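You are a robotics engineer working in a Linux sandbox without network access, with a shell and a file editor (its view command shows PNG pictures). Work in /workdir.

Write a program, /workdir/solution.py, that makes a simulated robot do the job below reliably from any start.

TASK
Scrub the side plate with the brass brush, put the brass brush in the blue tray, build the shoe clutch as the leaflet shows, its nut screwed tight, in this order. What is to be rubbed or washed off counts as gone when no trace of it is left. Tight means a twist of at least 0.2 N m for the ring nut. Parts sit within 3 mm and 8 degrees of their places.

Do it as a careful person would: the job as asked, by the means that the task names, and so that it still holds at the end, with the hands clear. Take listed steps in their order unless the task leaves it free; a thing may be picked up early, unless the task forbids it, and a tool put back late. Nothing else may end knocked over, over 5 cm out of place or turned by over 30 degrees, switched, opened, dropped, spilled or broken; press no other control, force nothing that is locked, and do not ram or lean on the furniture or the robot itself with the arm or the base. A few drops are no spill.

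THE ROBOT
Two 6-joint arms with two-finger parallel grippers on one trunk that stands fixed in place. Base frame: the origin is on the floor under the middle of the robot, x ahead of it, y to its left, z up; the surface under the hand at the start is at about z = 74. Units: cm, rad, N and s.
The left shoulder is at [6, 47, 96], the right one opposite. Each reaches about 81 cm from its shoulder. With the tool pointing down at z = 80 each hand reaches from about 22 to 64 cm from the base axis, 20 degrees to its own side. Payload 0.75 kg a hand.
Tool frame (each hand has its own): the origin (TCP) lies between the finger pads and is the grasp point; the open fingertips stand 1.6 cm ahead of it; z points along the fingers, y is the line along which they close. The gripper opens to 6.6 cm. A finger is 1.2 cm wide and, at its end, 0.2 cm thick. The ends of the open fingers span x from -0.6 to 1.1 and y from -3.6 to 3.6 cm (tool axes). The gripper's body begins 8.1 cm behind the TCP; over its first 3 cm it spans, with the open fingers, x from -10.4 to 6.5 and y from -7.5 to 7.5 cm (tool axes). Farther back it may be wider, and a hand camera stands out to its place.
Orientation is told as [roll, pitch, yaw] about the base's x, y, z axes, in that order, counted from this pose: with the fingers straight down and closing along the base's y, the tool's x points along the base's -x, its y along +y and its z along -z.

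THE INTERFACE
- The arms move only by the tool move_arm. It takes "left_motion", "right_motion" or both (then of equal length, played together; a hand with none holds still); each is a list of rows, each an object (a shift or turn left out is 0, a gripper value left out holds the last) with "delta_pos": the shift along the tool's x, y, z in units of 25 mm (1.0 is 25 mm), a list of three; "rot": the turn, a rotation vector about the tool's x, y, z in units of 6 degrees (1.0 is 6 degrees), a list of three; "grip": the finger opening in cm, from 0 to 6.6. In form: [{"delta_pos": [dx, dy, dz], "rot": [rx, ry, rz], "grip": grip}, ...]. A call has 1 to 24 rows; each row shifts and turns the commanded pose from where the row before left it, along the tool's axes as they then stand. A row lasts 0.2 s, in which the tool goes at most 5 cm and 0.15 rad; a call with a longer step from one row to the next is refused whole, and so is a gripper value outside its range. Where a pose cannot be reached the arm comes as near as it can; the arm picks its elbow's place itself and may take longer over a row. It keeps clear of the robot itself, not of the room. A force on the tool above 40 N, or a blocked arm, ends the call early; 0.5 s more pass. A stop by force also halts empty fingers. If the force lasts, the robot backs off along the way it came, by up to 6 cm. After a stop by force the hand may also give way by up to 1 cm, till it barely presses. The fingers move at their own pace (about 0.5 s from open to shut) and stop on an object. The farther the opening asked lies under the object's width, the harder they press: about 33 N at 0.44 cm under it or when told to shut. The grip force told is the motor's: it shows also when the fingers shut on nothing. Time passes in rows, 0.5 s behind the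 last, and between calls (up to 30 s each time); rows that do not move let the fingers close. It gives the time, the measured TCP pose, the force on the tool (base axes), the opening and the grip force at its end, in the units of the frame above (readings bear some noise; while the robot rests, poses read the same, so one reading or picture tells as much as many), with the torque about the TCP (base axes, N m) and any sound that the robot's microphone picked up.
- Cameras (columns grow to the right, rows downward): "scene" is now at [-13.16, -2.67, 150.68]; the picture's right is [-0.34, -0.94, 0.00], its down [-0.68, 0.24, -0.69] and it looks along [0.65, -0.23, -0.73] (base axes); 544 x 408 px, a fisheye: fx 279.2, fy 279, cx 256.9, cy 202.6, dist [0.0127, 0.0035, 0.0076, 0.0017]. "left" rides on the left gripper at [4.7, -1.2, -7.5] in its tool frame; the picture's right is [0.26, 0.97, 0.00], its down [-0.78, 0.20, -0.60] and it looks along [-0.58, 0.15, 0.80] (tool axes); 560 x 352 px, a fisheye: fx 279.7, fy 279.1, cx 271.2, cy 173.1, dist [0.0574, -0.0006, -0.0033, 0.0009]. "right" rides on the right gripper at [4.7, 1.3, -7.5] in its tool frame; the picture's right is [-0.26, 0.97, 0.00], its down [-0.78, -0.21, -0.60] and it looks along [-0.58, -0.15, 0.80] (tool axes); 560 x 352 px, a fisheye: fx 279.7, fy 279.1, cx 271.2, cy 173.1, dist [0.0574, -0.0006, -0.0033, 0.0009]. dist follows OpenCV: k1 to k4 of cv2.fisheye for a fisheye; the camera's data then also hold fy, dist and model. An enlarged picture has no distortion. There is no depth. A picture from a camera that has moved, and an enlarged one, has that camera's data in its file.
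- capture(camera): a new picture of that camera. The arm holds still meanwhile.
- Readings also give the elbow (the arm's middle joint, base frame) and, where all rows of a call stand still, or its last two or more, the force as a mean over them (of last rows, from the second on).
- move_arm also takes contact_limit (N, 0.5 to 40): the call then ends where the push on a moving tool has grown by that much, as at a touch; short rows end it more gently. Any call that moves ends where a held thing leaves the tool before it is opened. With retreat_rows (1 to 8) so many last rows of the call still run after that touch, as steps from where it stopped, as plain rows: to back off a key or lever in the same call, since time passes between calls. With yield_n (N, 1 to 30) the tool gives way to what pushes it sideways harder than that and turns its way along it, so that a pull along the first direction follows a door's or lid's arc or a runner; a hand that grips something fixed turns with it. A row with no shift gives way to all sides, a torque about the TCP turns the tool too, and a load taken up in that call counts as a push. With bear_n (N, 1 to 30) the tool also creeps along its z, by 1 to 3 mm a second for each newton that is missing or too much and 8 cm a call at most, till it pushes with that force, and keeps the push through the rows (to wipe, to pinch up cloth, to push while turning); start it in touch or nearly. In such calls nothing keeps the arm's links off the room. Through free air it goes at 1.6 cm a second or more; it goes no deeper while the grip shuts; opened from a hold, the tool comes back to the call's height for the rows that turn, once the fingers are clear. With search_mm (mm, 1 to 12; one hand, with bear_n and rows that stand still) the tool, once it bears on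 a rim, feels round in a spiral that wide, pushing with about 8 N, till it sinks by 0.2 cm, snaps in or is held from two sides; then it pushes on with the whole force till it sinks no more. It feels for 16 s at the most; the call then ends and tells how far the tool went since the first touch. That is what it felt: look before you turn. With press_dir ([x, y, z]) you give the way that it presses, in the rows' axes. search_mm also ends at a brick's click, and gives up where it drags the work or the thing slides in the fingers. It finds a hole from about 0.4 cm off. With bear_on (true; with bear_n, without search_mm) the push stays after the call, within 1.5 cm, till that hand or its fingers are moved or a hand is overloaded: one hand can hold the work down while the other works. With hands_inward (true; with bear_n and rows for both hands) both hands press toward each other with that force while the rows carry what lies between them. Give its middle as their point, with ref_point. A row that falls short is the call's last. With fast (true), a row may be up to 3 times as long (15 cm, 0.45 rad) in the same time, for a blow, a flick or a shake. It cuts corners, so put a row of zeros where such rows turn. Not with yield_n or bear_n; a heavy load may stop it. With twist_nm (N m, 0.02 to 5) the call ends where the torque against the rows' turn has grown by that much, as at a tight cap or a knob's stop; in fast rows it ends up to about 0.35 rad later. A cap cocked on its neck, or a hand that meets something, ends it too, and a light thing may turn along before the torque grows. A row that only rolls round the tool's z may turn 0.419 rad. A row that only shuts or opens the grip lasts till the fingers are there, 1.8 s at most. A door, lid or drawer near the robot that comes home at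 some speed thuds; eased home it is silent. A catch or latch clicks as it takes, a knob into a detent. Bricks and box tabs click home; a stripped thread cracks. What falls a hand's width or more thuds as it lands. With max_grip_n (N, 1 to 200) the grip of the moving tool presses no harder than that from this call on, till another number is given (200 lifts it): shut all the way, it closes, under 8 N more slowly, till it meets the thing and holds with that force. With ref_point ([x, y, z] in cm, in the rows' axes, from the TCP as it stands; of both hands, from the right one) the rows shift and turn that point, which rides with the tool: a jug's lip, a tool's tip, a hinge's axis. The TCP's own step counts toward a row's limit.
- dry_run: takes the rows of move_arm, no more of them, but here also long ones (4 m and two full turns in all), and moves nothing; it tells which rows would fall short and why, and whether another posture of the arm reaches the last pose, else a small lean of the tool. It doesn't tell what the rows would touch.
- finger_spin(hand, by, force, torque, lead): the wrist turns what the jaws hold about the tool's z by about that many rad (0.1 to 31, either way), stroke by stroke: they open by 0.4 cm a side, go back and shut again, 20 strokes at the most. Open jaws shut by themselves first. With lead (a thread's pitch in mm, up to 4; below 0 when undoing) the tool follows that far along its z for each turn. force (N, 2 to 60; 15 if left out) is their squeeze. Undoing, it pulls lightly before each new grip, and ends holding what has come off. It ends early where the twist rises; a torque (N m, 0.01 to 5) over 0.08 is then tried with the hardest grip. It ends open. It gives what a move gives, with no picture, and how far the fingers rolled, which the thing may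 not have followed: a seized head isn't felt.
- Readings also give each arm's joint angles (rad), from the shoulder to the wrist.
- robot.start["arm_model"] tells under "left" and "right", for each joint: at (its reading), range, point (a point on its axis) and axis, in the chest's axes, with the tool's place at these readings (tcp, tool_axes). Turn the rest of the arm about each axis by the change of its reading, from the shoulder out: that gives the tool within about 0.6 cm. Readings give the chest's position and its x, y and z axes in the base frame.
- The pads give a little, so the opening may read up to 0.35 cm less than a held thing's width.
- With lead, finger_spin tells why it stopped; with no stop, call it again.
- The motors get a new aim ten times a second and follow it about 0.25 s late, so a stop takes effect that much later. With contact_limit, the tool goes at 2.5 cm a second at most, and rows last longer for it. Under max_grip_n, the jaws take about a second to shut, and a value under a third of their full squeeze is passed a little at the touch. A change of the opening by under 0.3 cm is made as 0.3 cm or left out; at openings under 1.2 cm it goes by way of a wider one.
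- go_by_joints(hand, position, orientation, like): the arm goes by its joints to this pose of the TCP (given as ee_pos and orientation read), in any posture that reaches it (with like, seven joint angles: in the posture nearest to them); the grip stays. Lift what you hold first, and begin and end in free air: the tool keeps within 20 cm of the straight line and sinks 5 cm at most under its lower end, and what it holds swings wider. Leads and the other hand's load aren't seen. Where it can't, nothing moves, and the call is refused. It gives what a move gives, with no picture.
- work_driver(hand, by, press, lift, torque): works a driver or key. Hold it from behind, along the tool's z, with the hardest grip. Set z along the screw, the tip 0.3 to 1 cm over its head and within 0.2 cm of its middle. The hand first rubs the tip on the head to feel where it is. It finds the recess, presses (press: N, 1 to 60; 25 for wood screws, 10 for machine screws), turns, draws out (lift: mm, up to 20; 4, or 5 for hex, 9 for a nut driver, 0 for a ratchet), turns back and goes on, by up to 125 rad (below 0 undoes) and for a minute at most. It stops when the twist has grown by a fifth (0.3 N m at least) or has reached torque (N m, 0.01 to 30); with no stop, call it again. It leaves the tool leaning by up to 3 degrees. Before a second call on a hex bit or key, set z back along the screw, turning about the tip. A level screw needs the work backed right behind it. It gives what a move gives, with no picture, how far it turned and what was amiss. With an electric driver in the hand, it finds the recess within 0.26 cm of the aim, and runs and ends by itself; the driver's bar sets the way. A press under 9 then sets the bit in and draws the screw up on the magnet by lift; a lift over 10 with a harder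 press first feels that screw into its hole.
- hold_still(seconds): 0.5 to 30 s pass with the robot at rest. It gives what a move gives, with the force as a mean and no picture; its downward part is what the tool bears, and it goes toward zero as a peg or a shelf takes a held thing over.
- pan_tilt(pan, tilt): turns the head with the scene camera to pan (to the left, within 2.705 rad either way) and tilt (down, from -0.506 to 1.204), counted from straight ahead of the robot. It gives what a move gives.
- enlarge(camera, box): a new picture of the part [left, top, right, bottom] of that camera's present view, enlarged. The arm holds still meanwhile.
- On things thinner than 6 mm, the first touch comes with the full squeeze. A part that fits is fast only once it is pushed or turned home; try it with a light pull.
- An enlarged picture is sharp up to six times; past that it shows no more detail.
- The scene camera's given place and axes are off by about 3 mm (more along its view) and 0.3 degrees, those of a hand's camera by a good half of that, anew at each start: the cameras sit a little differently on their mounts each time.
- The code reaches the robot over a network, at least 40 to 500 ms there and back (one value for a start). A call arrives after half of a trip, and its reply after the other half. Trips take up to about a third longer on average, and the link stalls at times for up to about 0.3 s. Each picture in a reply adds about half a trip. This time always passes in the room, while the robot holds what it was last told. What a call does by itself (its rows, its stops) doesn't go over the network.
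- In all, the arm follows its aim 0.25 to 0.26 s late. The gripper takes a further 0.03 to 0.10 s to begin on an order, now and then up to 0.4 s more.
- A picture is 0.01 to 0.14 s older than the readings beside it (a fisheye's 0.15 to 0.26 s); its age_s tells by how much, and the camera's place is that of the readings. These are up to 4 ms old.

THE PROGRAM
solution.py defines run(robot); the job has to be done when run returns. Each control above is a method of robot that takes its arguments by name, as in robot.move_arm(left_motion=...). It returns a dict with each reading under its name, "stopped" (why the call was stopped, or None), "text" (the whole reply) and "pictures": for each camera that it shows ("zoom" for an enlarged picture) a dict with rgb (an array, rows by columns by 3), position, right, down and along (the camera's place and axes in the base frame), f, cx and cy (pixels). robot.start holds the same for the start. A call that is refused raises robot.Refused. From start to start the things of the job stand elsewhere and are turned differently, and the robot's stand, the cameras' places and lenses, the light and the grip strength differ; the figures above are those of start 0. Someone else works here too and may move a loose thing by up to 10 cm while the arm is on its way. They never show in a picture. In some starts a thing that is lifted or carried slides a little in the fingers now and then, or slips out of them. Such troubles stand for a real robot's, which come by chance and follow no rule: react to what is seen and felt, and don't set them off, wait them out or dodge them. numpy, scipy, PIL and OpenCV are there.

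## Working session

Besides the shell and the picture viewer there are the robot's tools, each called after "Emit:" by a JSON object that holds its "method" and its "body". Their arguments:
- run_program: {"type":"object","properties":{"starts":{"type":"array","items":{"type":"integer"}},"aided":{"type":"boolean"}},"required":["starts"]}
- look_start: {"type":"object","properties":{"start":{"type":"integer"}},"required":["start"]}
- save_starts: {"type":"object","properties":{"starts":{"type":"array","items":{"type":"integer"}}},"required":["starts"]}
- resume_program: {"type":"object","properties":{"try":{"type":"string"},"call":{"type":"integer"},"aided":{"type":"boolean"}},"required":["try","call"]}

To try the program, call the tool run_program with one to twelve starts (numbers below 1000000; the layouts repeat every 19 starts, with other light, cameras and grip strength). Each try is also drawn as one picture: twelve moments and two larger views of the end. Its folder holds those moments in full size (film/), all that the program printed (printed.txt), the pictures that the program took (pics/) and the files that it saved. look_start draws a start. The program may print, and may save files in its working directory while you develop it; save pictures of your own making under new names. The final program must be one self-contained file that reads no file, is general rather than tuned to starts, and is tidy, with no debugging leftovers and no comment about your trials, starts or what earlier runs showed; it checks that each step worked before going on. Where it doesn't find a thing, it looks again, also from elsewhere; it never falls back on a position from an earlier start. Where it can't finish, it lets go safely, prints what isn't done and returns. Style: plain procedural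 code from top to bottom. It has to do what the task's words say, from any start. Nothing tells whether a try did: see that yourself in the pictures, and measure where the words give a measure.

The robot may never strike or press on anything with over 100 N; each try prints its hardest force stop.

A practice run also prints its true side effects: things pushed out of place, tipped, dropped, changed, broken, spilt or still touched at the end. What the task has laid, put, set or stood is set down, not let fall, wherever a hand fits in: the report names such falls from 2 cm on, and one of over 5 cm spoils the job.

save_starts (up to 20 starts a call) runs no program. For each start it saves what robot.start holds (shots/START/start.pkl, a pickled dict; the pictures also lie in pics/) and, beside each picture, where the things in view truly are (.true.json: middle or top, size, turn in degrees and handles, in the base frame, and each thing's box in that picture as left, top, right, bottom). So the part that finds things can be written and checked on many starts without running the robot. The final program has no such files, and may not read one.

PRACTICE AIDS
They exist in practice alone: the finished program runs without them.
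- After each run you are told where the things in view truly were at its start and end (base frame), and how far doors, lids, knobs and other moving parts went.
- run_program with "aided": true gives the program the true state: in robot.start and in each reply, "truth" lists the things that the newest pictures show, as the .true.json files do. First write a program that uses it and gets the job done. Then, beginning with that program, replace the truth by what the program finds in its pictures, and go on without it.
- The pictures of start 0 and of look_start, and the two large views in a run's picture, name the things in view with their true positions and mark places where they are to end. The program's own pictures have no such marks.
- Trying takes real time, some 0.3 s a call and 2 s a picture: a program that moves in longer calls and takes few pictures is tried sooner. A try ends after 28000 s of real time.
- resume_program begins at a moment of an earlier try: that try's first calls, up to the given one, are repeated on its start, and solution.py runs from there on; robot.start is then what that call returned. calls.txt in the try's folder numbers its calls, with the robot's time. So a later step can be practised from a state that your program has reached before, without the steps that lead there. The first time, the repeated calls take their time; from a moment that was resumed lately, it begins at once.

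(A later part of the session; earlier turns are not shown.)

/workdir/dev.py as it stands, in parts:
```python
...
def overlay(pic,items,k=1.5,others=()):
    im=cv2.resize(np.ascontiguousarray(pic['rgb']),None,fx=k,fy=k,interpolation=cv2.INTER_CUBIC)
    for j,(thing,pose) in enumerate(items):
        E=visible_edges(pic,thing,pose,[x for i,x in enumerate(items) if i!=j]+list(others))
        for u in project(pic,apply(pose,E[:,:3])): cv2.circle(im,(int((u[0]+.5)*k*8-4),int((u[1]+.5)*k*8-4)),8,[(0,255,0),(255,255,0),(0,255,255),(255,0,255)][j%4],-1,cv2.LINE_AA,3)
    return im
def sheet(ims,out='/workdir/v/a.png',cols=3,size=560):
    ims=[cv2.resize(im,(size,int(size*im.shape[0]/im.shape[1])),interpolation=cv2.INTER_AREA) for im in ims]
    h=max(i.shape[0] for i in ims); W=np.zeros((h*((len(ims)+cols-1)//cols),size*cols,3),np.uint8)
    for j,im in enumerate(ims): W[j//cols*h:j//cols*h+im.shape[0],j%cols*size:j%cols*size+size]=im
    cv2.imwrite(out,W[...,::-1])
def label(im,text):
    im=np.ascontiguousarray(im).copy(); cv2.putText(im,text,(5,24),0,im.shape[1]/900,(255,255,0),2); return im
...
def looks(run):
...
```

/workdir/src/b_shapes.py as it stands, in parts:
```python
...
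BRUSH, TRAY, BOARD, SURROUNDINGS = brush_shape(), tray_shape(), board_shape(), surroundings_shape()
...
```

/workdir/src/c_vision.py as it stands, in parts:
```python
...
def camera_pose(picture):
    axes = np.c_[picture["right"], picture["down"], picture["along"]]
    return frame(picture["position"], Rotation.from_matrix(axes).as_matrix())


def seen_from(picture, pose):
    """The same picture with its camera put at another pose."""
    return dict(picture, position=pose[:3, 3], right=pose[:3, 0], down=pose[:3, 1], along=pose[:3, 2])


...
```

```bash
cd /workdir && sed -n 1,60p runs/014_start47/log.txt | cut -c1-250
```

```text
[1 3]   move l 11 to [28. 44. 98.] by [  0.3   35.82 -10.49] err [-0.01  0.08 -0.03] dq 11 -10* 9 -8 -13* 11 F [ 8. -2.  3.] w6.60 e2.07 s-30 tz-0.01 g0.0 
[2 5]   move r 7 to [ 28. -44.  98.] by [ -7.11 -21.57  -6.75] err [0.04 0.05 0.08] dq -3* -10* 5 5* -10* -2* F [8. 1. 2.] w6.60 e2.06 s-30 tz-0.05 g0.1 
[4 7] survey
[11 7]    -> survey {'board': ([47.8, -7.2, 75.2], 0), 'holder': ([53.2, -7.2, 79.2], 0), 'tray': ([54.5, 15.6, 76.1], 0), 'plate': ([37.9, 7.3, 76.7], 0), 'brush': ([61.2, -8.6, 78.1], 15), 'drum': ([49.7, -22.4, 77.9], 0), 'shoe 1': ([36.0, -21.1, 
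[11 7] ===== scrub_plate
[12 7] plan_move brush 3.0
[12 7] plan_move brush 2.0 1
[12 7]    -> plan_move right merit -1.20 p33>p41 to [ 44.61 -29.16  74.76] yaw 165 goal False cpu0.4
[12 7]    -> plan_move right merit -1.22 p33>p41 to [ 44.61 -29.16  74.76] yaw 165 goal False cpu0.7
[12 7] plan_hand_over brush 3.0
[12 7]    -> plan_hand_over merit 0.59 right at [39.76  5.84 84.45] goal False cpu1.5
[12 7] hand_over brush right
[12 7] take right brush
[13 18]   move r 13 to [ 58.78 -16.92  84.22] by [ 30.74  27.03 -13.86] err [-0.22 -0.08 -0.42] dq -0* 7* -4* -4* 15 -3 F [-11.  -5.   2.] w2.79 e1.10 s4 tz0.15 g0.0 
[14 18]     fit brush q0.65 d [ 1.57 -1.31  0.02] r [8.3 0.  3.6] 3
[14 18]     fit brush q0.64 d [ 2.08 -0.96 -0.67] r [ 7.1 -0.1  2.4] 15
[14 18]     hand r off [0.   0.   0.59] twist [0. 0. 0.] band [ 6. 30. 16.  8. 12.  8.]
[15 21]   move r 4 to [ 61.89 -16.91  81.16] by [ 3.33  0.09 -3.23] err [ 0.08  0.07 -0.16] dq 0* 8 -11 -3 5* 4 F [-14.  -5.   3.] w2.79 e0.95 s7 tz-0.09 g0.1 
[16 21]     fit brush q0.72 d [ 0.6  -0.31 -0.24] r [ 0. -0. -0.] 1
[16 21]     fit brush q0.72 d [ 0.6  -0.33 -0.24] r [ 0. -0. -0.] 3
[16 21]     hand r off [0.   0.   0.83] twist [0. 0. 0.] band [ 6. 30. 16.  8. 12.  8.]
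[17 23]   move r 2 to [ 63.1  -16.01  79.44] by [ 1.13  0.83 -1.8 ] err [-0.13  0.11 -0.14] dq 3* -0 4 -2* -4 2* F [-16.  -6.   4.] w2.79 e0.85 s8 tz-0.18 g0.0 
[18 23]     fit brush q0.62 d [ 0.05  0.08 -0.02] r [ 0.  0. -0.] 1
[18 23]     fit brush q0.67 d [-0.21 -0.42  0.32] r [ 0. -0. -0.] 3
[18 23]     hand r off [0.   0.   0.44] twist [0. 0. 0.] band [ 6. 30. 16.  8. 12.  8.]
[19 24]   move r 1 to [ 62.84 -16.67  79.44] by [-0.13 -0.77  0.52] err [-0.14  0.   -0.56] dq 1* 11* -7* -7* 6 10* F [18.  8. -9.] w2.79 e0.88 s7 tz-0.12 g0.0 
[20 24]     fit brush q0.60 d [-0.13 -0.33  0.17] r [ 0. -0. -0.] 1
[20 24]     fit brush q0.61 d [ 0.05  0.07 -0.15] r [ 0. -0. -0.] 3
[20 24]     hand r off [0.   0.   0.65] twist [0. 0. 0.] band [ 6. 30. 16.  8. 12.  8.]
[21 26]   move r 1 to [ 62.94 -16.36  79.43] by [0.24 0.31 0.35] err [0.22 0.34 0.45] dq 5* -3 -6* 0 -9* 5 F [ 4.  0. -5.] w2.79 e0.86 s8 tz0.18 g0.0 
[22 26]     fit brush q0.64 d [-0.24 -0.52  0.42] r [-0.  0.  0.] 1
[22 26]     fit brush q0.65 d [ 0.08  0.16 -0.13] r [ 0. -0. -0.] 3
[22 26]     hand r off [0.   0.   0.86] twist [0. 0. 0.] band [ 6. 30. 16.  8. 12.  8.]
[24 30]   move r 6 to [ 63.29 -16.01  82.78] by [0.  0.  2.5] err [-0.24 -0.06 -0.63] dq -0 7 7 6* -1* -8* F [ 4.  2. -9.] w1.30 e0.87 s8 tz-0.16 g33.2 
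[25 30]     fit brush q0.32 d [-0.1  -0.18 -0.02] r [ 0.2 -0.5  0.2] 1
[25 30]     fit brush q0.51 d [0.31 0.04 0.17] r [-0.1  0.2 -0.1] 9
[25 30]    -> take w 1.3 of 1.3 in hand d [ 0.68 -0.02  0.61] r [ 9.9  9.1 -9.9] cpu2.5
[26 34]   ! move_arm stopped in row 10 (right hand): the held thing left the tool; the commanded pose is now the measured one 
[26 34]   move r 15 to [41.   -1.39 87.16] by [-22.05  14.68   5.02] err [  7.88 -10.56   3.91] dq -215 -131* 13 -249* 39* 11* F [-7. -4. -1.] w0.00 e1.30 s-1 tz-0.22 g26.2 STOP
[26 34] hand_over FAILED the brush has slipped out of the right hand
[26 34] FAILED STEP scrub_plate Failed('the brush has slipped out of the right hand')
[26 34] free_hand left
[26 34] free_hand right
[26 34] let_go right 0.8
[28 36]   move r 3 to [ 48.92 -14.5   93.99] by [ 0.04 -2.56  2.89] err [ 0.18 -0.2   0.42] dq -4* -12* 6* 1* -9* 3* F [13.  6. -5.] w0.81 e1.32 s-2 tz-0.25 g0.1 
[29 40]   move r 14 to [ 28. -44.  98.] by [-21.1  -29.3    3.59] err [ 0.07 -0.26  0.22] dq -21 -28 14 11 -24 -15 F [8. 2. 0.] w0.81 e2.10 s-30 tz-0.02 g0.1 
[29 40] survey
[32 40] find_on_holder brush
[37 40]    -> survey {'board': ([47.8, -7.2, 75.2], 0), 'holder': ([53.2, -7.2, 79.2], 0), 'tray': ([54.5, 15.6, 76.1], 0), 'shoe 1': ([36.0, -21.1, 76.0], 0), 'shoe 2': ([33.4, -30.2, 76.0], 1), 'shoe 3': ([37.3, -8.0, 75.9], 0), 'plate': ([37.9, 7.
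[37 40] ===== scrub_plate
[37 40] plan_move brush 3.0
[37 40]    -> plan_move none cpu0.2
[37 40] plan_hand_over brush 3.0
[37 40]    -> plan_hand_over merit -9.00  cpu0.2
[37 40] FAILED STEP scrub_plate Failed('no hand can take the brush where it is to go')
[37 40] free_hand left
[37 40] free_hand right
[37 40] survey
[44 40]    -> survey {'board': ([47.8, -7.2, 75.2], 0), 'holder': ([53.2, -7.2, 79.2], 0), 'tray': ([54.5, 15.6, 76.1], 0), 'brush': ([63.6, -13.5, 77.4], 102), 'shoe 1': ([36.0, -21.2, 75.9], 0), 'shoe 2': ([33.4, -30.2, 76.0], 1), 'shoe 3': ([37.3,
[44 40] ===== scrub_plate
```

```bash
cd /workdir && python3 -c "
from dev import *
L=looks('014_start47'); ns=[n for n in L if n<34]; print([(n,L[n]['camera'],[(f[0],round(f[2],2)) for f in L[n]['fits']][:3]) for n in ns])
b=[n for n in ns if any(f[0]=='brush' for f in L[n]['fits'])]; print(b)
ims=[]
for n in b[:8]:
    r=L[n]; F=[f for f in r['fits'] if f[0]=='brush']; f=F[-1] if r['camera']=='scene' else max(F,key=lambda f:f[2])
    if n==25: pic=seen_from(r['pic'],camera_pose(r['pic']))
    ims.append(label(overlay(r['pic'],[(BRUSH,f[1])]),f'{n} {f[2]:.2f}'))
sheet(ims,cols=4,size=480)
print([ (t['name'],t.get('centre'),t.get('yaw'),t.get('tilt')) for n in b for t in L[n]['truth'] if 'brush' in t['name']])
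" | cut -c1-1500
```

```text
[(5, 'scene', [('board', 0.85)]), (6, 'scene', [('holder', 0.77), ('brush', np.float64(0.77)), ('nut', 0.77)]), (7, 'scene', [('tray', np.float64(0.83))]), (8, 'scene', [('plate', 0.66)]), (9, 'scene', [('drum', 0.9)]), (10, 'scene', [('shoe', 0.91)]), (11, 'scene', [('shoe', 0.91), ('shoe', 0.93)]), (12, 'scene', [('plate', 0.64)]), (14, 'right', [('brush', np.float64(0.65)), ('brush', np.float64(0.64))]), (16, 'right', [('brush', np.float64(0.72)), ('brush', np.float64(0.72))]), (18, 'right', [('brush', np.float64(0.62)), ('brush', np.float64(0.67))]), (20, 'right', [('brush', np.float64(0.6)), ('brush', np.float64(0.61))]), (22, 'right', [('brush', np.float64(0.64)), ('brush', np.float64(0.65))]), (25, 'right', [('brush', np.float64(0.32)), ('brush', np.float64(0.51))]), (30, 'scene', []), (31, 'scene', [('holder', 0.76), ('holder', 0.76), ('nut', 0.75)]), (32, 'scene', [('tray', np.float64(0.83)), ('tray', np.float64(0.83))]), (33, 'scene', [('brush', np.float64(0.14))])]
[6, 14, 16, 18, 20, 22, 25, 31, 33]
[('brass brush', [62.8, -8.7, 76.3], -88.0, 6), ('brass brush', [62.8, -8.7, 76.3], -88.0, 6), ('brass brush', [62.8, -8.7, 76.3], -88.0, 6), ('brass brush', [62.8, -8.7, 76.3], -88.0, 6), ('brass brush', [62.8, -8.7, 76.3], -89.0, 6), ('brass brush', [62.8, -8.7, 76.3], -89.0, 6), ('brass brush', [63.3, -9.0, 77.4], -91.0, 14), ('brass brush', [65.5, -14.4, 75.4], -98.0, 103), ('brass brush', [65.5, -14.4, 75.4], -98.0, 103)]
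```

View /workdir/v/a.png

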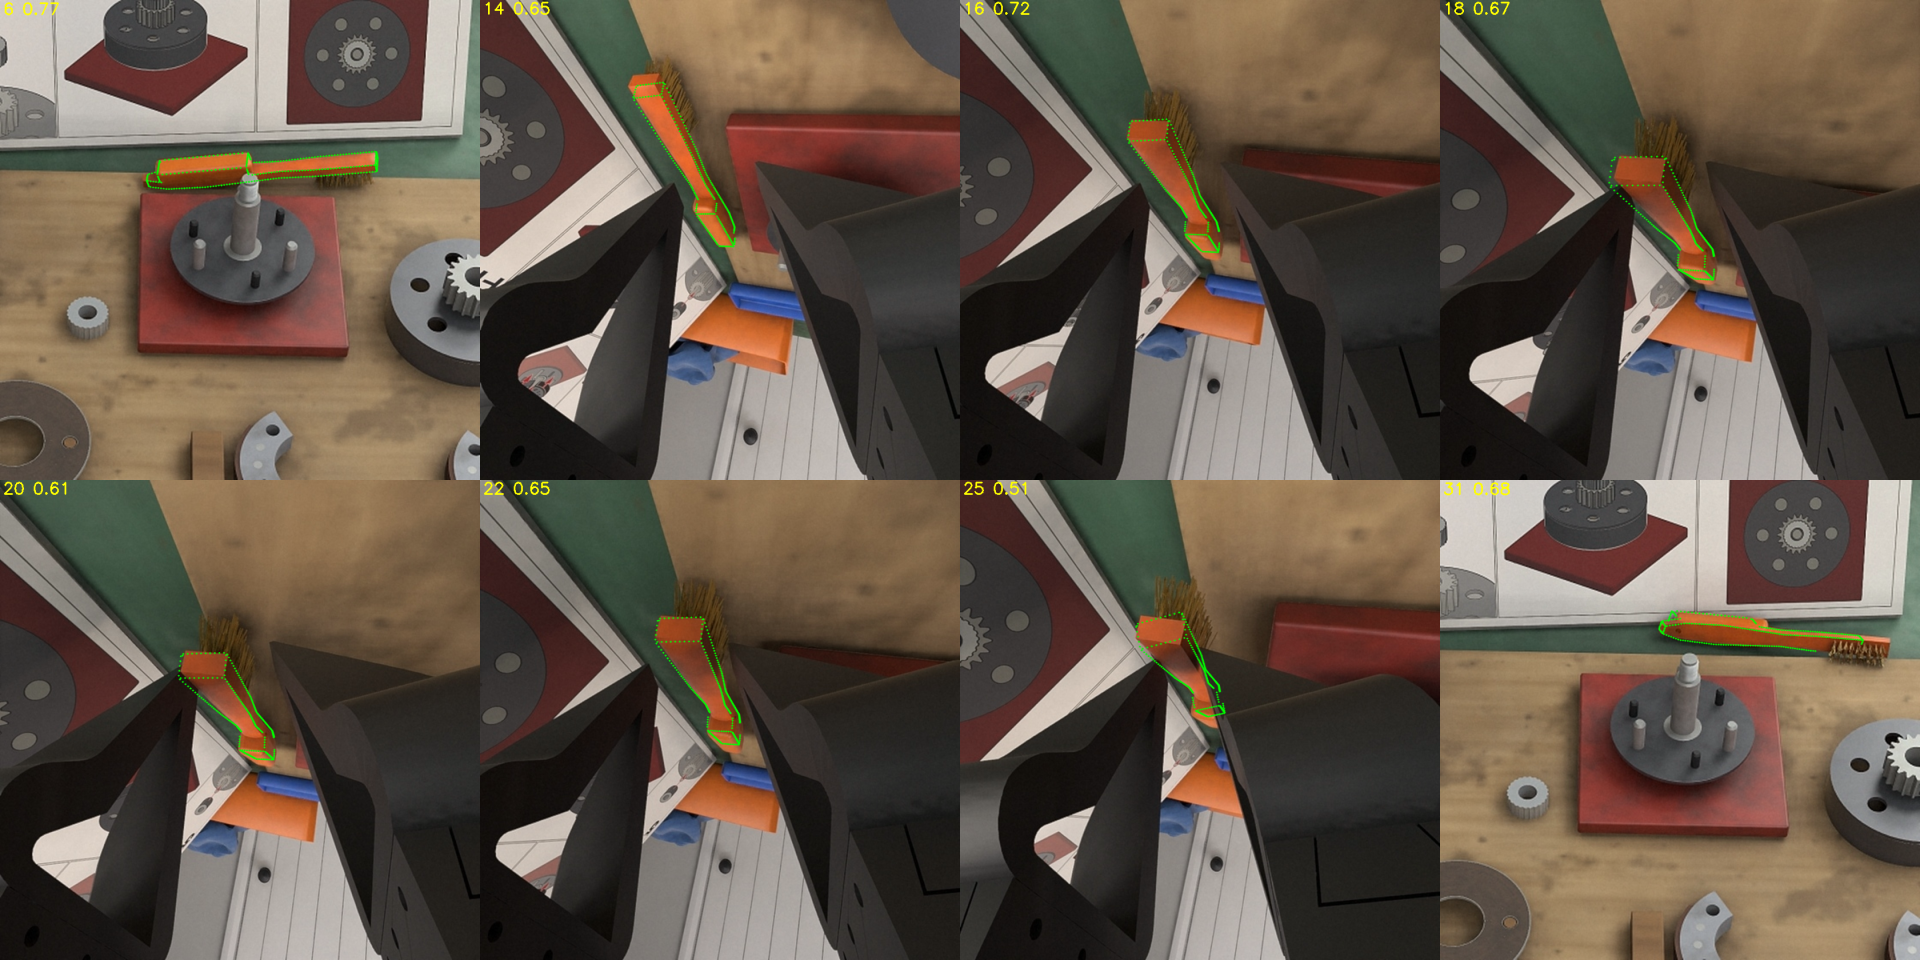

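```bash
cd /workdir && grep -nE "FAILED STEP|OK |STOP|plan_move .*merit|plan_hand.*merit|-> take|-> best_stroke|-> turn_nut" runs/014_start38/log.txt | cut -c1-230 | sed 's/Failed(.the left arm did not get through: stopped in//' | sed -n 1,64p
```

```text
7:[15 6]    -> plan_move left merit 0.89 p3>p5 to [36.01 35.88 73.56] yaw -150 goal False cpu0.5
27:[26 24]    -> take w 1.5 of 1.6 in hand d [-0.1   0.02 -0.11] r [-0.  -0.4 -0.7] cpu1.5
30:[27 28]   move l 19 to [38.21 37.12 79.38] by [ 7.59 37.52 -0.56] err [ -2.63 -29.87   9.8 ] dq -653* 173* -693* 39* 369* -1436* F [-1.  2.  0.] w0.00 e1.20 s-3 tz0.00 g21.9 STOP
32:[27 28] FAILED STEP scrub_plate Failed('the brush has slipped out of the left hand')
42:[40 33]    -> plan_move left merit 1.38 p8>p5 to [35.42 17.27 77.3 ] yaw 0 goal True cpu0.0
58:[49 48]    -> take w 1.23 of 1.3 in hand d [0.23 0.05 0.09] r [-0.   0.1 -0.2] cpu1.0
185:[134 212] OK scrub_plate
199:[143 226] OK stow_brush
206:[153 233]    -> plan_move right merit 0.89 p47>p47 to [53.04  2.74 79.1 ] yaw 120 goal True cpu1.1
219:[162 247]    -> take w 2.56 of 2.6 in hand d [0.05 0.01 0.01] r [-1.1 -0.5 -4.4] cpu0.4
263:[179 269] OK fit_next_part
270:[187 273]    -> plan_move right merit 1.32 p47>p47 to [53.07  2.74 79.1 ] yaw -120 goal True cpu0.2
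286:[198 286]    -> take w 2.56 of 2.6 in hand d [0.04 0.04 0.07] r [ 1.  -0.4  3.1] cpu0.5
332:[216 310] OK fit_next_part
339:[223 314]    -> plan_move right merit 0.81 p14>p5 to [31.39 -9.48 75.2 ] yaw -30 goal False cpu1.1
355:[234 328]    -> take w 2.49 of 2.6 in hand d [ 0.09  0.04 -0.05] r [-0.8 -1.9  1.2] cpu0.5
364:[240 336]    -> plan_move left merit 1.22 p40>p40 to [53.07  2.73 79.1 ] yaw -0 goal True cpu0.1
372:[243 344] FAILED STEP fit_next_part Failed('the shoe 3 is not where it was seen')
383:[252 351]    -> plan_move left merit 1.14 p33f>p33f to [53.07  2.72 79.1 ] yaw -0 goal True cpu0.1
397:[261 364]    -> take w 2.53 of 2.6 in hand d [-0.17  0.04  0.02] r [ 0.9  4.6 -6.6] cpu0.6
436:[276 380] OK fit_next_part
443:[282 385]    -> plan_move left merit 1.39 p28>p28 to [53.09  2.75 86.  ] yaw -0 goal True cpu0.6
456:[291 396]    -> take w 2.93 of 3.1 in hand d [ 0.02  0.01 -0.06] r [-0.3 -0.1 -1.5] cpu0.4
511:[310 422] OK fit_next_part
518:[316 425]    -> plan_move right merit 0.60 p40>p40 to [39.66 -9.03 75.2 ] yaw 90 goal False cpu2.4
531:[325 439]    -> take w 3.93 of 4.0 in hand d [ 0.11  0.02 -0.05] r [-1.  -0.3 -1.5] cpu0.4
540:[333 456]    -> plan_move left merit 1.03 p60>p60 to [53.07  2.72 78.6 ] yaw 50 goal True cpu2.0
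558:[343 476]   move l 8 to [39.25 -8.72 83.58] by [0. 0. 4.] err [-0.53  0.7  -3.81] dq -2 58 3 1* -5 -33* F [-1. -1. -1.] w3.91 e1.18 s5 tz0.22 g28.0 STOP
561:[343 476] FAILED STEP fit_next_part  row 9 (left hand): the force on the tool passed its limit at 40 N (the readings are from after the stop); the commanded pose is now the m
566:[345 479]   move l 8 to [39.04 -8.83 83.76] by [0. 0. 4.] err [-0.38  0.76 -3.72] dq -2 58* -0* -2 3 -28 F [ 0. -1.  0.] w3.91 e1.13 s6 tz0.32 g28.4 STOP
570:[347 483]   move l 8 to [39.15 -8.98 83.98] by [0. 0. 4.] err [-0.46  0.86 -3.77] dq -0 52* 16* 18 -10 -42 F [ 0. -2. -0.] w3.91 e1.09 s6 tz0.26 g27.8 STOP
574:[349 486]   move l 8 to [39.31 -9.18 84.24] by [0. 0. 4.] err [-0.43  0.78 -3.84] dq -0 55* 10 8 -9 -38 F [ 0. -2. -1.] w3.91 e1.02 s7 tz0.17 g27.5 STOP
584:[357 493]    -> plan_move left merit 0.96 p54>p54 to [53.08  2.72 78.6 ] yaw 9 goal True cpu2.1
606:[370 513]   move l 8 to [40.78 -7.95 83.79] by [0. 0. 4.] err [-1.57 -0.08 -3.8 ] dq -20 60* 2* -16 -1* 37 F [ 2. -1. -2.] w3.93 e1.18 s6 tz-0.32 g28.3 STOP
609:[370 513] FAILED STEP fit_next_part  row 9 (left hand): the force on the tool passed its limit at 40 N (the readings are from after the stop); the commanded pose is now the m
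614:[372 516]   move l 8 to [39.7  -8.72 83.97] by [0. 0. 4.] err [-0.5   0.67 -3.8 ] dq -1 57* 6* -6 -5 23 F [ 1.  0. -1.] w3.91 e1.14 s6 tz-0.17 g28.2 STOP
618:[374 520]   move l 8 to [39.86 -8.97 84.18] by [0. 0. 4.] err [-0.51  0.5  -3.95] dq -3 61* 7 -26 -15 57 F [ 4. -3.  0.] w3.91 e1.08 s7 tz-0.26 g27.9 STOP
625:[377 526]   move l 25 to [41.04 36.72 81.1 ] by [ 1.88 45.2   0.4 ] err [ -2.02 -45.11  -0.36] dq -1110* 369* -986* 504* -508* -1563* F [ 0. -2. -2.] w3.91 e1.01 s7 tz-0.14 g27.6 STOP
637:[385 533]    -> plan_move left merit 1.01 p54f>p54f to [53.08  2.72 78.6 ] yaw -40 goal True cpu1.9
651:[395 552]   move l 8 to [38.   -9.03 83.2 ] by [0. 0. 4.] err [ 0.28  1.17 -3.82] dq 12 59* 4* 11 -6 -43 F [ 0.  1. -2.] w3.93 e1.13 s6 tz0.24 g27.8 STOP
654:[395 552] FAILED STEP fit_next_part  row 9 (left hand): the force on the tool passed its limit at 40 N (the readings are from after the stop); the commanded pose is now the m
659:[397 555]   move l 8 to [38.66 -8.64 83.33] by [0. 0. 4.] err [-0.44  0.81 -3.84] dq 1 54* 22* 48 -24 -73 F [ 0. -2. -0.] w3.93 e1.12 s6 tz0.29 g27.8 STOP
663:[399 559]   move l 8 to [38.74 -8.7  83.45] by [0. 0. 4.] err [-0.44  0.95 -3.79] dq -0 52* 18* 24 -10 -42 F [ 1. -2. -1.] w3.93 e1.09 s6 tz-0.02 g28.1 STOP
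670:[402 564]   move l 3 to [38.52 -8.37 81.65] by [ 0.02 -0.54  1.73] err [-0.09  0.64 -1.86] dq 27* 30 -128* -595* 38* 566* F [-3.  9. -1.] w3.93 e1.05 s6 tz-0.15 g28.0 STOP
682:[411 574]    -> plan_move left merit 0.83 p47f>p47f to [53.08  2.72 78.6 ] yaw 20 goal True cpu2.8
703:[425 593]    -> take w 3.91 of 4.0 in hand d [-0.27  0.02  0.14] r [ 0.5  1.9 -0.6] cpu0.7
712:[429 602]   move l 14 to [51.01  5.24 93.71] by [11.72 12.88 13.14] err [-12.05 -12.63 -13.48] dq -293 295* -79 -173* -130* 202* F [-4.  5. -2.] w3.91 e1.12 s6 tz-0.14 g28.0 STOP
714:[429 602] FAILED STEP fit_next_part  row 2 (left hand): the force on the tool passed its limit at 40 N (the readings are from after the stop); the commanded pose is now the m
737:[446 623]    -> plan_move left merit 0.80 p60>p60 to [53.08  2.72 78.6 ] yaw -41 goal True cpu3.1
754:[455 642]   move l 8 to [38.35 -9.09 83.55] by [0. 0. 4.] err [ 0.38  1.05 -3.92] dq 13 66* -1* 37 -2 -71 F [-0. -0.  0.] w3.91 e1.23 s5 tz0.29 g27.6 STOP
757:[455 642] FAILED STEP fit_next_part  row 10 (left hand): the force on the tool passed its limit at 40 N (the readings are from after the stop); the commanded pose is now the 
765:[458 649]   move l 22 to [38.19 35.15 80.87] by [-0.23 42.48  0.95] err [  0.01 -41.85  -0.63] dq -338 261* -639 402* -729 843* F [ 1. -2. -1.] w3.91 e1.24 s4 tz0.06 g27.9 STOP
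787:[472 665]    -> plan_move left merit 0.71 p60>p60 to [53.08  2.72 78.6 ] yaw -30 goal True cpu2.8
809:[485 687]   move l 8 to [39.33 -8.66 83.44] by [0. 0. 4.] err [-0.62  0.51 -3.88] dq -3 62 1 25* -9* -55* F [ 1. -1. -1.] w3.93 e1.23 s5 tz0.17 g28.1 STOP
812:[485 687] FAILED STEP fit_next_part  row 9 (left hand): the force on the tool passed its limit at 40 N (the readings are from after the stop); the commanded pose is now the m
817:[487 690]   move l 8 to [39.33 -8.97 83.61] by [0. 0. 4.] err [-0.31  0.67 -3.85] dq 0 62* -3* 13 -2* -46 F [-0. -1. -0.] w3.93 e1.19 s5 tz0.11 g28.4 STOP
821:[489 694]   move l 8 to [39.5  -9.08 83.76] by [0. 0. 4.] err [-0.25  0.6  -3.84] dq 1 63* -1* 33 -7 -70 F [ 0. -2. -0.] w3.93 e1.14 s6 tz0.32 g27.7 STOP
825:[491 698]   move l 8 to [39.61 -9.17 83.92] by [0. 0. 4.] err [-0.35  0.6  -3.82] dq 2 59* 1* 7 -13 -43 F [-0. -4. -1.] w3.93 e1.10 s7 tz0.27 g28.5 STOP
835:[499 706]    -> plan_move left merit 0.80 p60>p60 to [53.08  2.72 78.6 ] yaw 10 goal True cpu2.8
852:[508 724]   move l 8 to [40.91 -7.74 83.51] by [0. 0. 4.] err [-1.47  0.   -3.8 ] dq -17 61* -0* -15 6 38 F [ 0. -1.  0.] w3.91 e1.27 s5 tz0.04 g27.7 STOP
855:[508 724] FAILED STEP fit_next_part  row 10 (left hand): the force on the tool passed its limit at 40 N (the readings are from after the stop); the commanded pose is now the 
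860:[510 727]   move l 8 to [39.82 -8.35 83.67] by [0. 0. 4.] err [-0.49  0.59 -3.75] dq -2 59* 9* -81 -3 93 F [ 0. -1. -1.] w3.91 e1.26 s5 tz0.00 g27.9 STOP
864:[512 731]   move l 8 to [39.78 -8.45 83.85] by [0. 0. 4.] err [-0.56  0.8  -3.8 ] dq -1 54* 12* -27 -7* 43 F [-3.  3.  1.] w3.91 e1.24 s5 tz0.13 g27.6 STOP
868:[514 735]   move l 8 to [39.86 -8.77 84.11] by [0. 0. 4.] err [-0.53  0.73 -3.8 ] dq -2 54* 13 -36 -12 54 F [ 3. -3. -0.] w3.91 e1.18 s6 tz-0.35 g27.7 STOP
```

```bash
cd /workdir && sed -n 540,560p runs/014_start38/log.txt | cut -c1-200; for s in 39 40 43 49 52 53 56; do echo == $s; awk '/^.{3,14} fit_drum$/{p=1} /OK fit_next|FAILED STEP/{if(p)print; p=0} p' runs/014_start$s/log.txt | grep -E "plan_move .*merit|drag|FAILED STEP|OK |STOP|by \[0. 0. 4.\]" | cut -c1-190; done
```

```text
[333 456]    -> plan_move left merit 1.03 p60>p60 to [53.07  2.72 78.6 ] yaw 50 goal True cpu2.0
[333 456] take left drum
[334 462]   move r 13 to [ 28. -44.  98.] by [-11.74 -32.66  13.64] err [-0.3   0.44  0.79] dq 9 -41 4 16 -0 6 F [8. 2. 1.] w5.32 e2.04 s-30 tz0.01 g0.0 
[335 467]   move l 21 to [35.61 -6.69 81.97] by [  8.03 -50.63 -16.15] err [-0.47 -0.82 -0.12] dq -14* 21* -22* 22* 15 -16* F [-3. 10.  6.] w5.51 e1.34 s2 tz-0.08 g0.0 
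[336 467]     fit drum q0.58 d [ 0.01  0.29 -1.39] r [ 2.2  2.5 -2.1] 3
[336 467]     fit drum q0.88 d [ 0.14  0.24 -1.3 ] r [-3.2  4.4 -1.1] 21
[336 467]     hand l off [-0.07 -0.02  0.74] twist [ 4.   0.5 -1.1] band [ 6. 32. 15.  9.  8.  8.]
[337 469]   move l 3 to [37.73 -7.53 81.05] by [ 2.58 -0.02 -2.1 ] err [ 0.2   0.18 -0.01] dq 5* -3 5 8* -4* -5* F [-6. 11.  5.] w5.51 e1.26 s4 tz0.16 g0.1 
[338 469]     fit drum q0.50 d [ 0.04 -0.27  0.33] r [-1.2 -1.4  0.1] 1
[338 469]     fit drum q0.66 d [ 0.09 -0.3   0.39] r [ 5.4 -0.2 -0.4] 21
[338 469]     hand l off [-0.07 -0.02  0.35] twist [ 4.   0.5 -1.1] band [ 6. 32. 15.  9.  8.  8.]
[339 470]   move l 2 to [39.35 -8.74 79.78] by [ 1.42 -1.39 -0.88] err [-0.06 -0.02  0.01] dq -1 -0 -1 -7 1 7 F [-5. 12.  5.] w5.51 e1.15 s6 tz0.17 g0.0 
[340 470]     fit drum q0.27 d [ 0.01 -0.07  0.48] r [ 0.8  0.1 -0.1] 1
[340 470]     fit drum q0.84 d [ 0.09 -0.18  0.21] r [-0.2 -0.1 -0. ] 21
[340 470]     hand l off [-0.07 -0.02  0.14] twist [ 4.   0.5 -1.1] band [ 6. 32. 15.  9.  8.  8.]
[341 472] drag_nearer left
[342 473]   move l 1 to [39.2  -8.68 79.57] by [-0.11  0.13  0.  ] err [ 0.05 -0.04  0.01] dq -1* 3* -7* -12* 5* 10* F [  7. -16. -11.] w3.91 e1.16 s6 tz-0.17 g28.3 
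[343 476]   ! move_arm stopped in row 9 (left hand): the force on the tool passed its limit at 40 N (the readings are from after the stop); the commanded pose is now the measured one 
[343 476]   move l 8 to [39.25 -8.72 83.58] by [0. 0. 4.] err [-0.53  0.7  -3.81] dq -2 58 3 1* -5 -33* F [-1. -1. -1.] w3.91 e1.18 s5 tz0.22 g28.0 STOP
[343 476] take FAILED the left arm did not get through: stopped in row 9 (left hand): the force on the tool passed its limit at 40 N (the readings are from after the stop); the commanded pose is now t
[343 476] fit_drum FAILED the left arm did not get through: stopped in row 9 (left hand): the force on the tool passed its limit at 40 N (the readings are from after the stop); the commanded pose is n
== 39
[290 504]    -> plan_move right merit 1.08 p50>p60 to [53.77 -2.   78.6 ] yaw 90 goal True cpu2.1
[298 524]   move r 8 to [ 44.15 -29.79  83.52] by [0. 0. 4.] err [-0.26 -0.05 -0.58] dq 1 15 -4 10* 4* -2* F [  9.   9. -14.] w3.90 e1.52 s-9 tz0.26 g32.5 
[326 565] OK fit_next_part
== 40
[308 453]    -> plan_move right merit 0.71 p60>p60 to [53.91  2.35 78.6 ] yaw -40 goal True cpu2.5
[317 469] drag_nearer right
[319 473]   move r 8 to [ 50.91 -18.1   83.96] by [0. 0. 4.] err [-0.82  0.34 -0.94] dq 12 12 9 -5* -3 -3* F [ 12.   5. -17.] w3.91 e1.51 s-4 tz-0.30 g24.7 
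[346 512] OK fit_next_part
== 43
[350 467]    -> plan_move right merit 1.21 p54>p54 to [48.82 -2.07 78.6 ] yaw -79 goal True cpu2.3
[362 484]   move r 8 to [ 52.13 -21.88  83.7 ] by [0. 0. 4.] err [-0.44 -0.21 -1.46] dq -0 24 4* -8 -3* -4 F [ 12.   5. -15.] w3.93 e1.28 s-2 tz-0.30 g33.5 
[391 520] OK fit_next_part
== 49
[426 699]    -> plan_move right merit 1.08 p56>p60 to [53.35 -1.45 78.6 ] yaw 50 goal True cpu2.1
[438 720]   move r 8 to [ 54.62 -28.21  83.72] by [0. 0. 4.] err [-0.3  -0.33 -0.64] dq -1 7 14* -7* -3* 16* F [-4. -3.  1.] w0.00 e1.50 s-4 tz0.04 g21.2 STOP
[438 720] FAILED STEP fit_next_part Failed('the drum has slipped out of the right hand')
[445 727]    -> plan_move right merit 1.08 p52>p60 to [53.35 -1.45 78.6 ] yaw 80 goal True cpu2.2
[453 745]   move r 8 to [ 54.7  -28.65  83.34] by [0. 0. 4.] err [-0.41 -0.13 -1.1 ] dq 0 16* 7 10* -5* -0* F [ 13.  10. -14.] w3.89 e1.17 s-1 tz0.25 g32.9 
[482 788] OK fit_next_part
== 52
[354 546]    -> plan_move right merit 1.09 p60>p60 to [53.63 -1.92 78.6 ] yaw -60 goal True cpu2.2
[362 562]   move r 8 to [ 57.54 -21.7   83.73] by [0. 0. 4.] err [-0.45 -0.17 -0.92] dq -1 10* 9* -7* 1* -3 F [ 17.   3. -16.] w3.92 e1.36 s-0 tz-0.31 g31.8 
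[389 604] OK fit_next_part
== 53
[587 917]    -> plan_move right merit 0.39 p60>p60 to [47.57 -3.84 75.2 ] yaw -0 goal True cpu2.0
[587 917]    -> plan_move right merit 0.05 p60>p60 to [47.58  1.16 75.2 ] yaw -0 goal False cpu3.7
[589 926] FAILED STEP fit_next_part Failed('the drum is not where it was seen')
[596 933]    -> plan_move right merit 0.39 p60>p60 to [47.57 -6.34 75.2 ] yaw -0 goal True cpu2.0
[596 933]    -> plan_move right merit 0.05 p60>p60 to [47.58  1.16 75.2 ] yaw -0 goal False cpu3.6
[598 942] FAILED STEP fit_next_part Failed('the drum is not where it was seen')
[605 950]    -> plan_move right merit 0.33 p60>p60 to [45.08  1.16 75.2 ] yaw -0 goal True cpu1.9
[605 950]    -> plan_move right merit 0.01 p60>p60 to [47.58  1.16 75.2 ] yaw -0 goal False cpu3.5
[607 959] FAILED STEP fit_next_part Failed('the drum is not where it was seen')
[614 966]    -> plan_move right merit 0.32 p54>p54 to [47.57 -6.34 75.2 ] yaw -0 goal True cpu2.0
[614 966]    -> plan_move right merit -0.00 p54>p54 to [47.58  1.16 75.2 ] yaw -0 goal False cpu3.7
[616 975] FAILED STEP fit_next_part Failed('the drum is not where it was seen')
[623 982]    -> plan_move right merit 0.29 p60>p60 to [47.57 -3.84 75.2 ] yaw -0 goal True cpu2.0
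[623 982]    -> plan_move right merit -0.03 p60>p60 to [47.58  1.16 75.2 ] yaw -0 goal False cpu3.6
[625 991] FAILED STEP fit_next_part Failed('the drum is not where it was seen')
[632 998]    -> plan_move right merit 0.43 p60>p60 to [50.08 -1.35 75.2 ] yaw -0 goal True cpu1.8
[632 998]    -> plan_move right merit 0.08 p60>p60 to [50.08 -1.35 75.2 ] yaw -0 goal False cpu3.4
[639 1014] drag_nearer right
[641 1019]   move r 8 to [52.34 -6.59 83.97] by [0. 0. 4.] err [-0.73  0.31 -1.17] dq 13 17 6 -4* 6* 16* F [ 10.  11. -17.] w3.89 e1.45 s1 tz-0.12 g32.5 
[650 1042]    -> plan_move left merit 1.09 p60>p60 to [60.63 13.68 78.6 ] yaw 16 goal True cpu1.4
[653 1051] FAILED STEP fit_next_part Failed('the drum is not where it was seen')
[660 1058]    -> plan_move right merit 0.68 p60>p60 to [47.58  1.16 75.2 ] yaw -0 goal False cpu1.8
[662 1066] FAILED STEP fit_next_part Failed('the drum is not where it was seen')
[669 1073]    -> plan_move left merit 0.73 p60>p60 to [60.63 13.68 78.6 ] yaw -34 goal True cpu1.7
[678 1088] drag_nearer left
[680 1093]   move l 8 to [47.11  1.76 83.72] by [0. 0. 4.] err [-0.57  0.3  -1.85] dq -3 25 11 11* -3* -17* F [  8. -12. -18.] w3.89 e1.50 s0 tz0.11 g33.1 
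[709 1132] OK fit_next_part
== 56
[361 488]    -> plan_move right merit 0.39 p60>p60 to [58.12  3.43 78.6 ] yaw -60 goal True cpu1.9
[368 499] drag_nearer right
[370 504]   move r 8 to [ 52.34 -16.84  83.71] by [0. 0. 4.] err [-0.5   0.12 -1.  ] dq 7 14 2 -14* -6* 1* F [ 13.   5. -17.] w3.92 e1.53 s-3 tz-0.10 g26.1 
[399 540] OK fit_next_part
```

```bash
cd /workdir && ls && wc -l src/*.py && cat build.py && cat ed.py
```

```text
build.py
dev.py
e1.py
e2.py
ed.py
exp1.py
exp2.py
exp3.py
exp4.py
exp5.py
exp6.py
explore1.py
explore2.py
explore3.py
explore4.py
fake.py
g
g_brush.py
g_finger.py
g_holder.py
g_rest.py
geo.py
lib0.py
log_tail.py
mkstate.py
mont.py
pics
runs
shots
show.py
sol_014.py
solution.py
src
src_bak3
src_bak4
src_bak5
src_bak6
src_bak7
start0
state.py
t.py
t2.py
t_b9.py
t_bchain.py
t_drum.py
t_l9.py
t_plan.py
t_resurvey.py
t_s2.py
t_s3.py
t_sect.py
t_see.py
t_state.py
t_survey.py
t_tray.py
t_trunk.py
v
which.py
   105 src/a_base.py
   168 src/b_shapes.py
   204 src/c_vision.py
   254 src/d_arm.py
   335 src/e_survey.py
   329 src/f_plan.py
   298 src/g_hands.py
   115 src/h_scrub.py
   282 src/i_build.py
    57 src/y_main.py
  2147 total
import glob,sys
src=''.join(open(f).read() for f in sorted(glob.glob('/workdir/src/[a-y]_*.py')))
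for f in sys.argv[1:]: src+='\n'+open(f).read()
open('/workdir/solution.py','w').write(src.rstrip()+'\n')
print(len(src.split('\n')),'lines')
def sub(f,a,b,n=1):
    f=f if '/' in f else '/workdir/src/'+f
    s=open(f).read(); assert a in s,(f,a); open(f,'w').write(s.replace(a,b,n))
def cut(f,first,nxt,new):
    f='/workdir/src/'+f; s=open(f).read(); a=s.index(first); b=s.index(nxt,a+1) if nxt else len(s); open(f,'w').write(s[:a]+new+s[b:])
```

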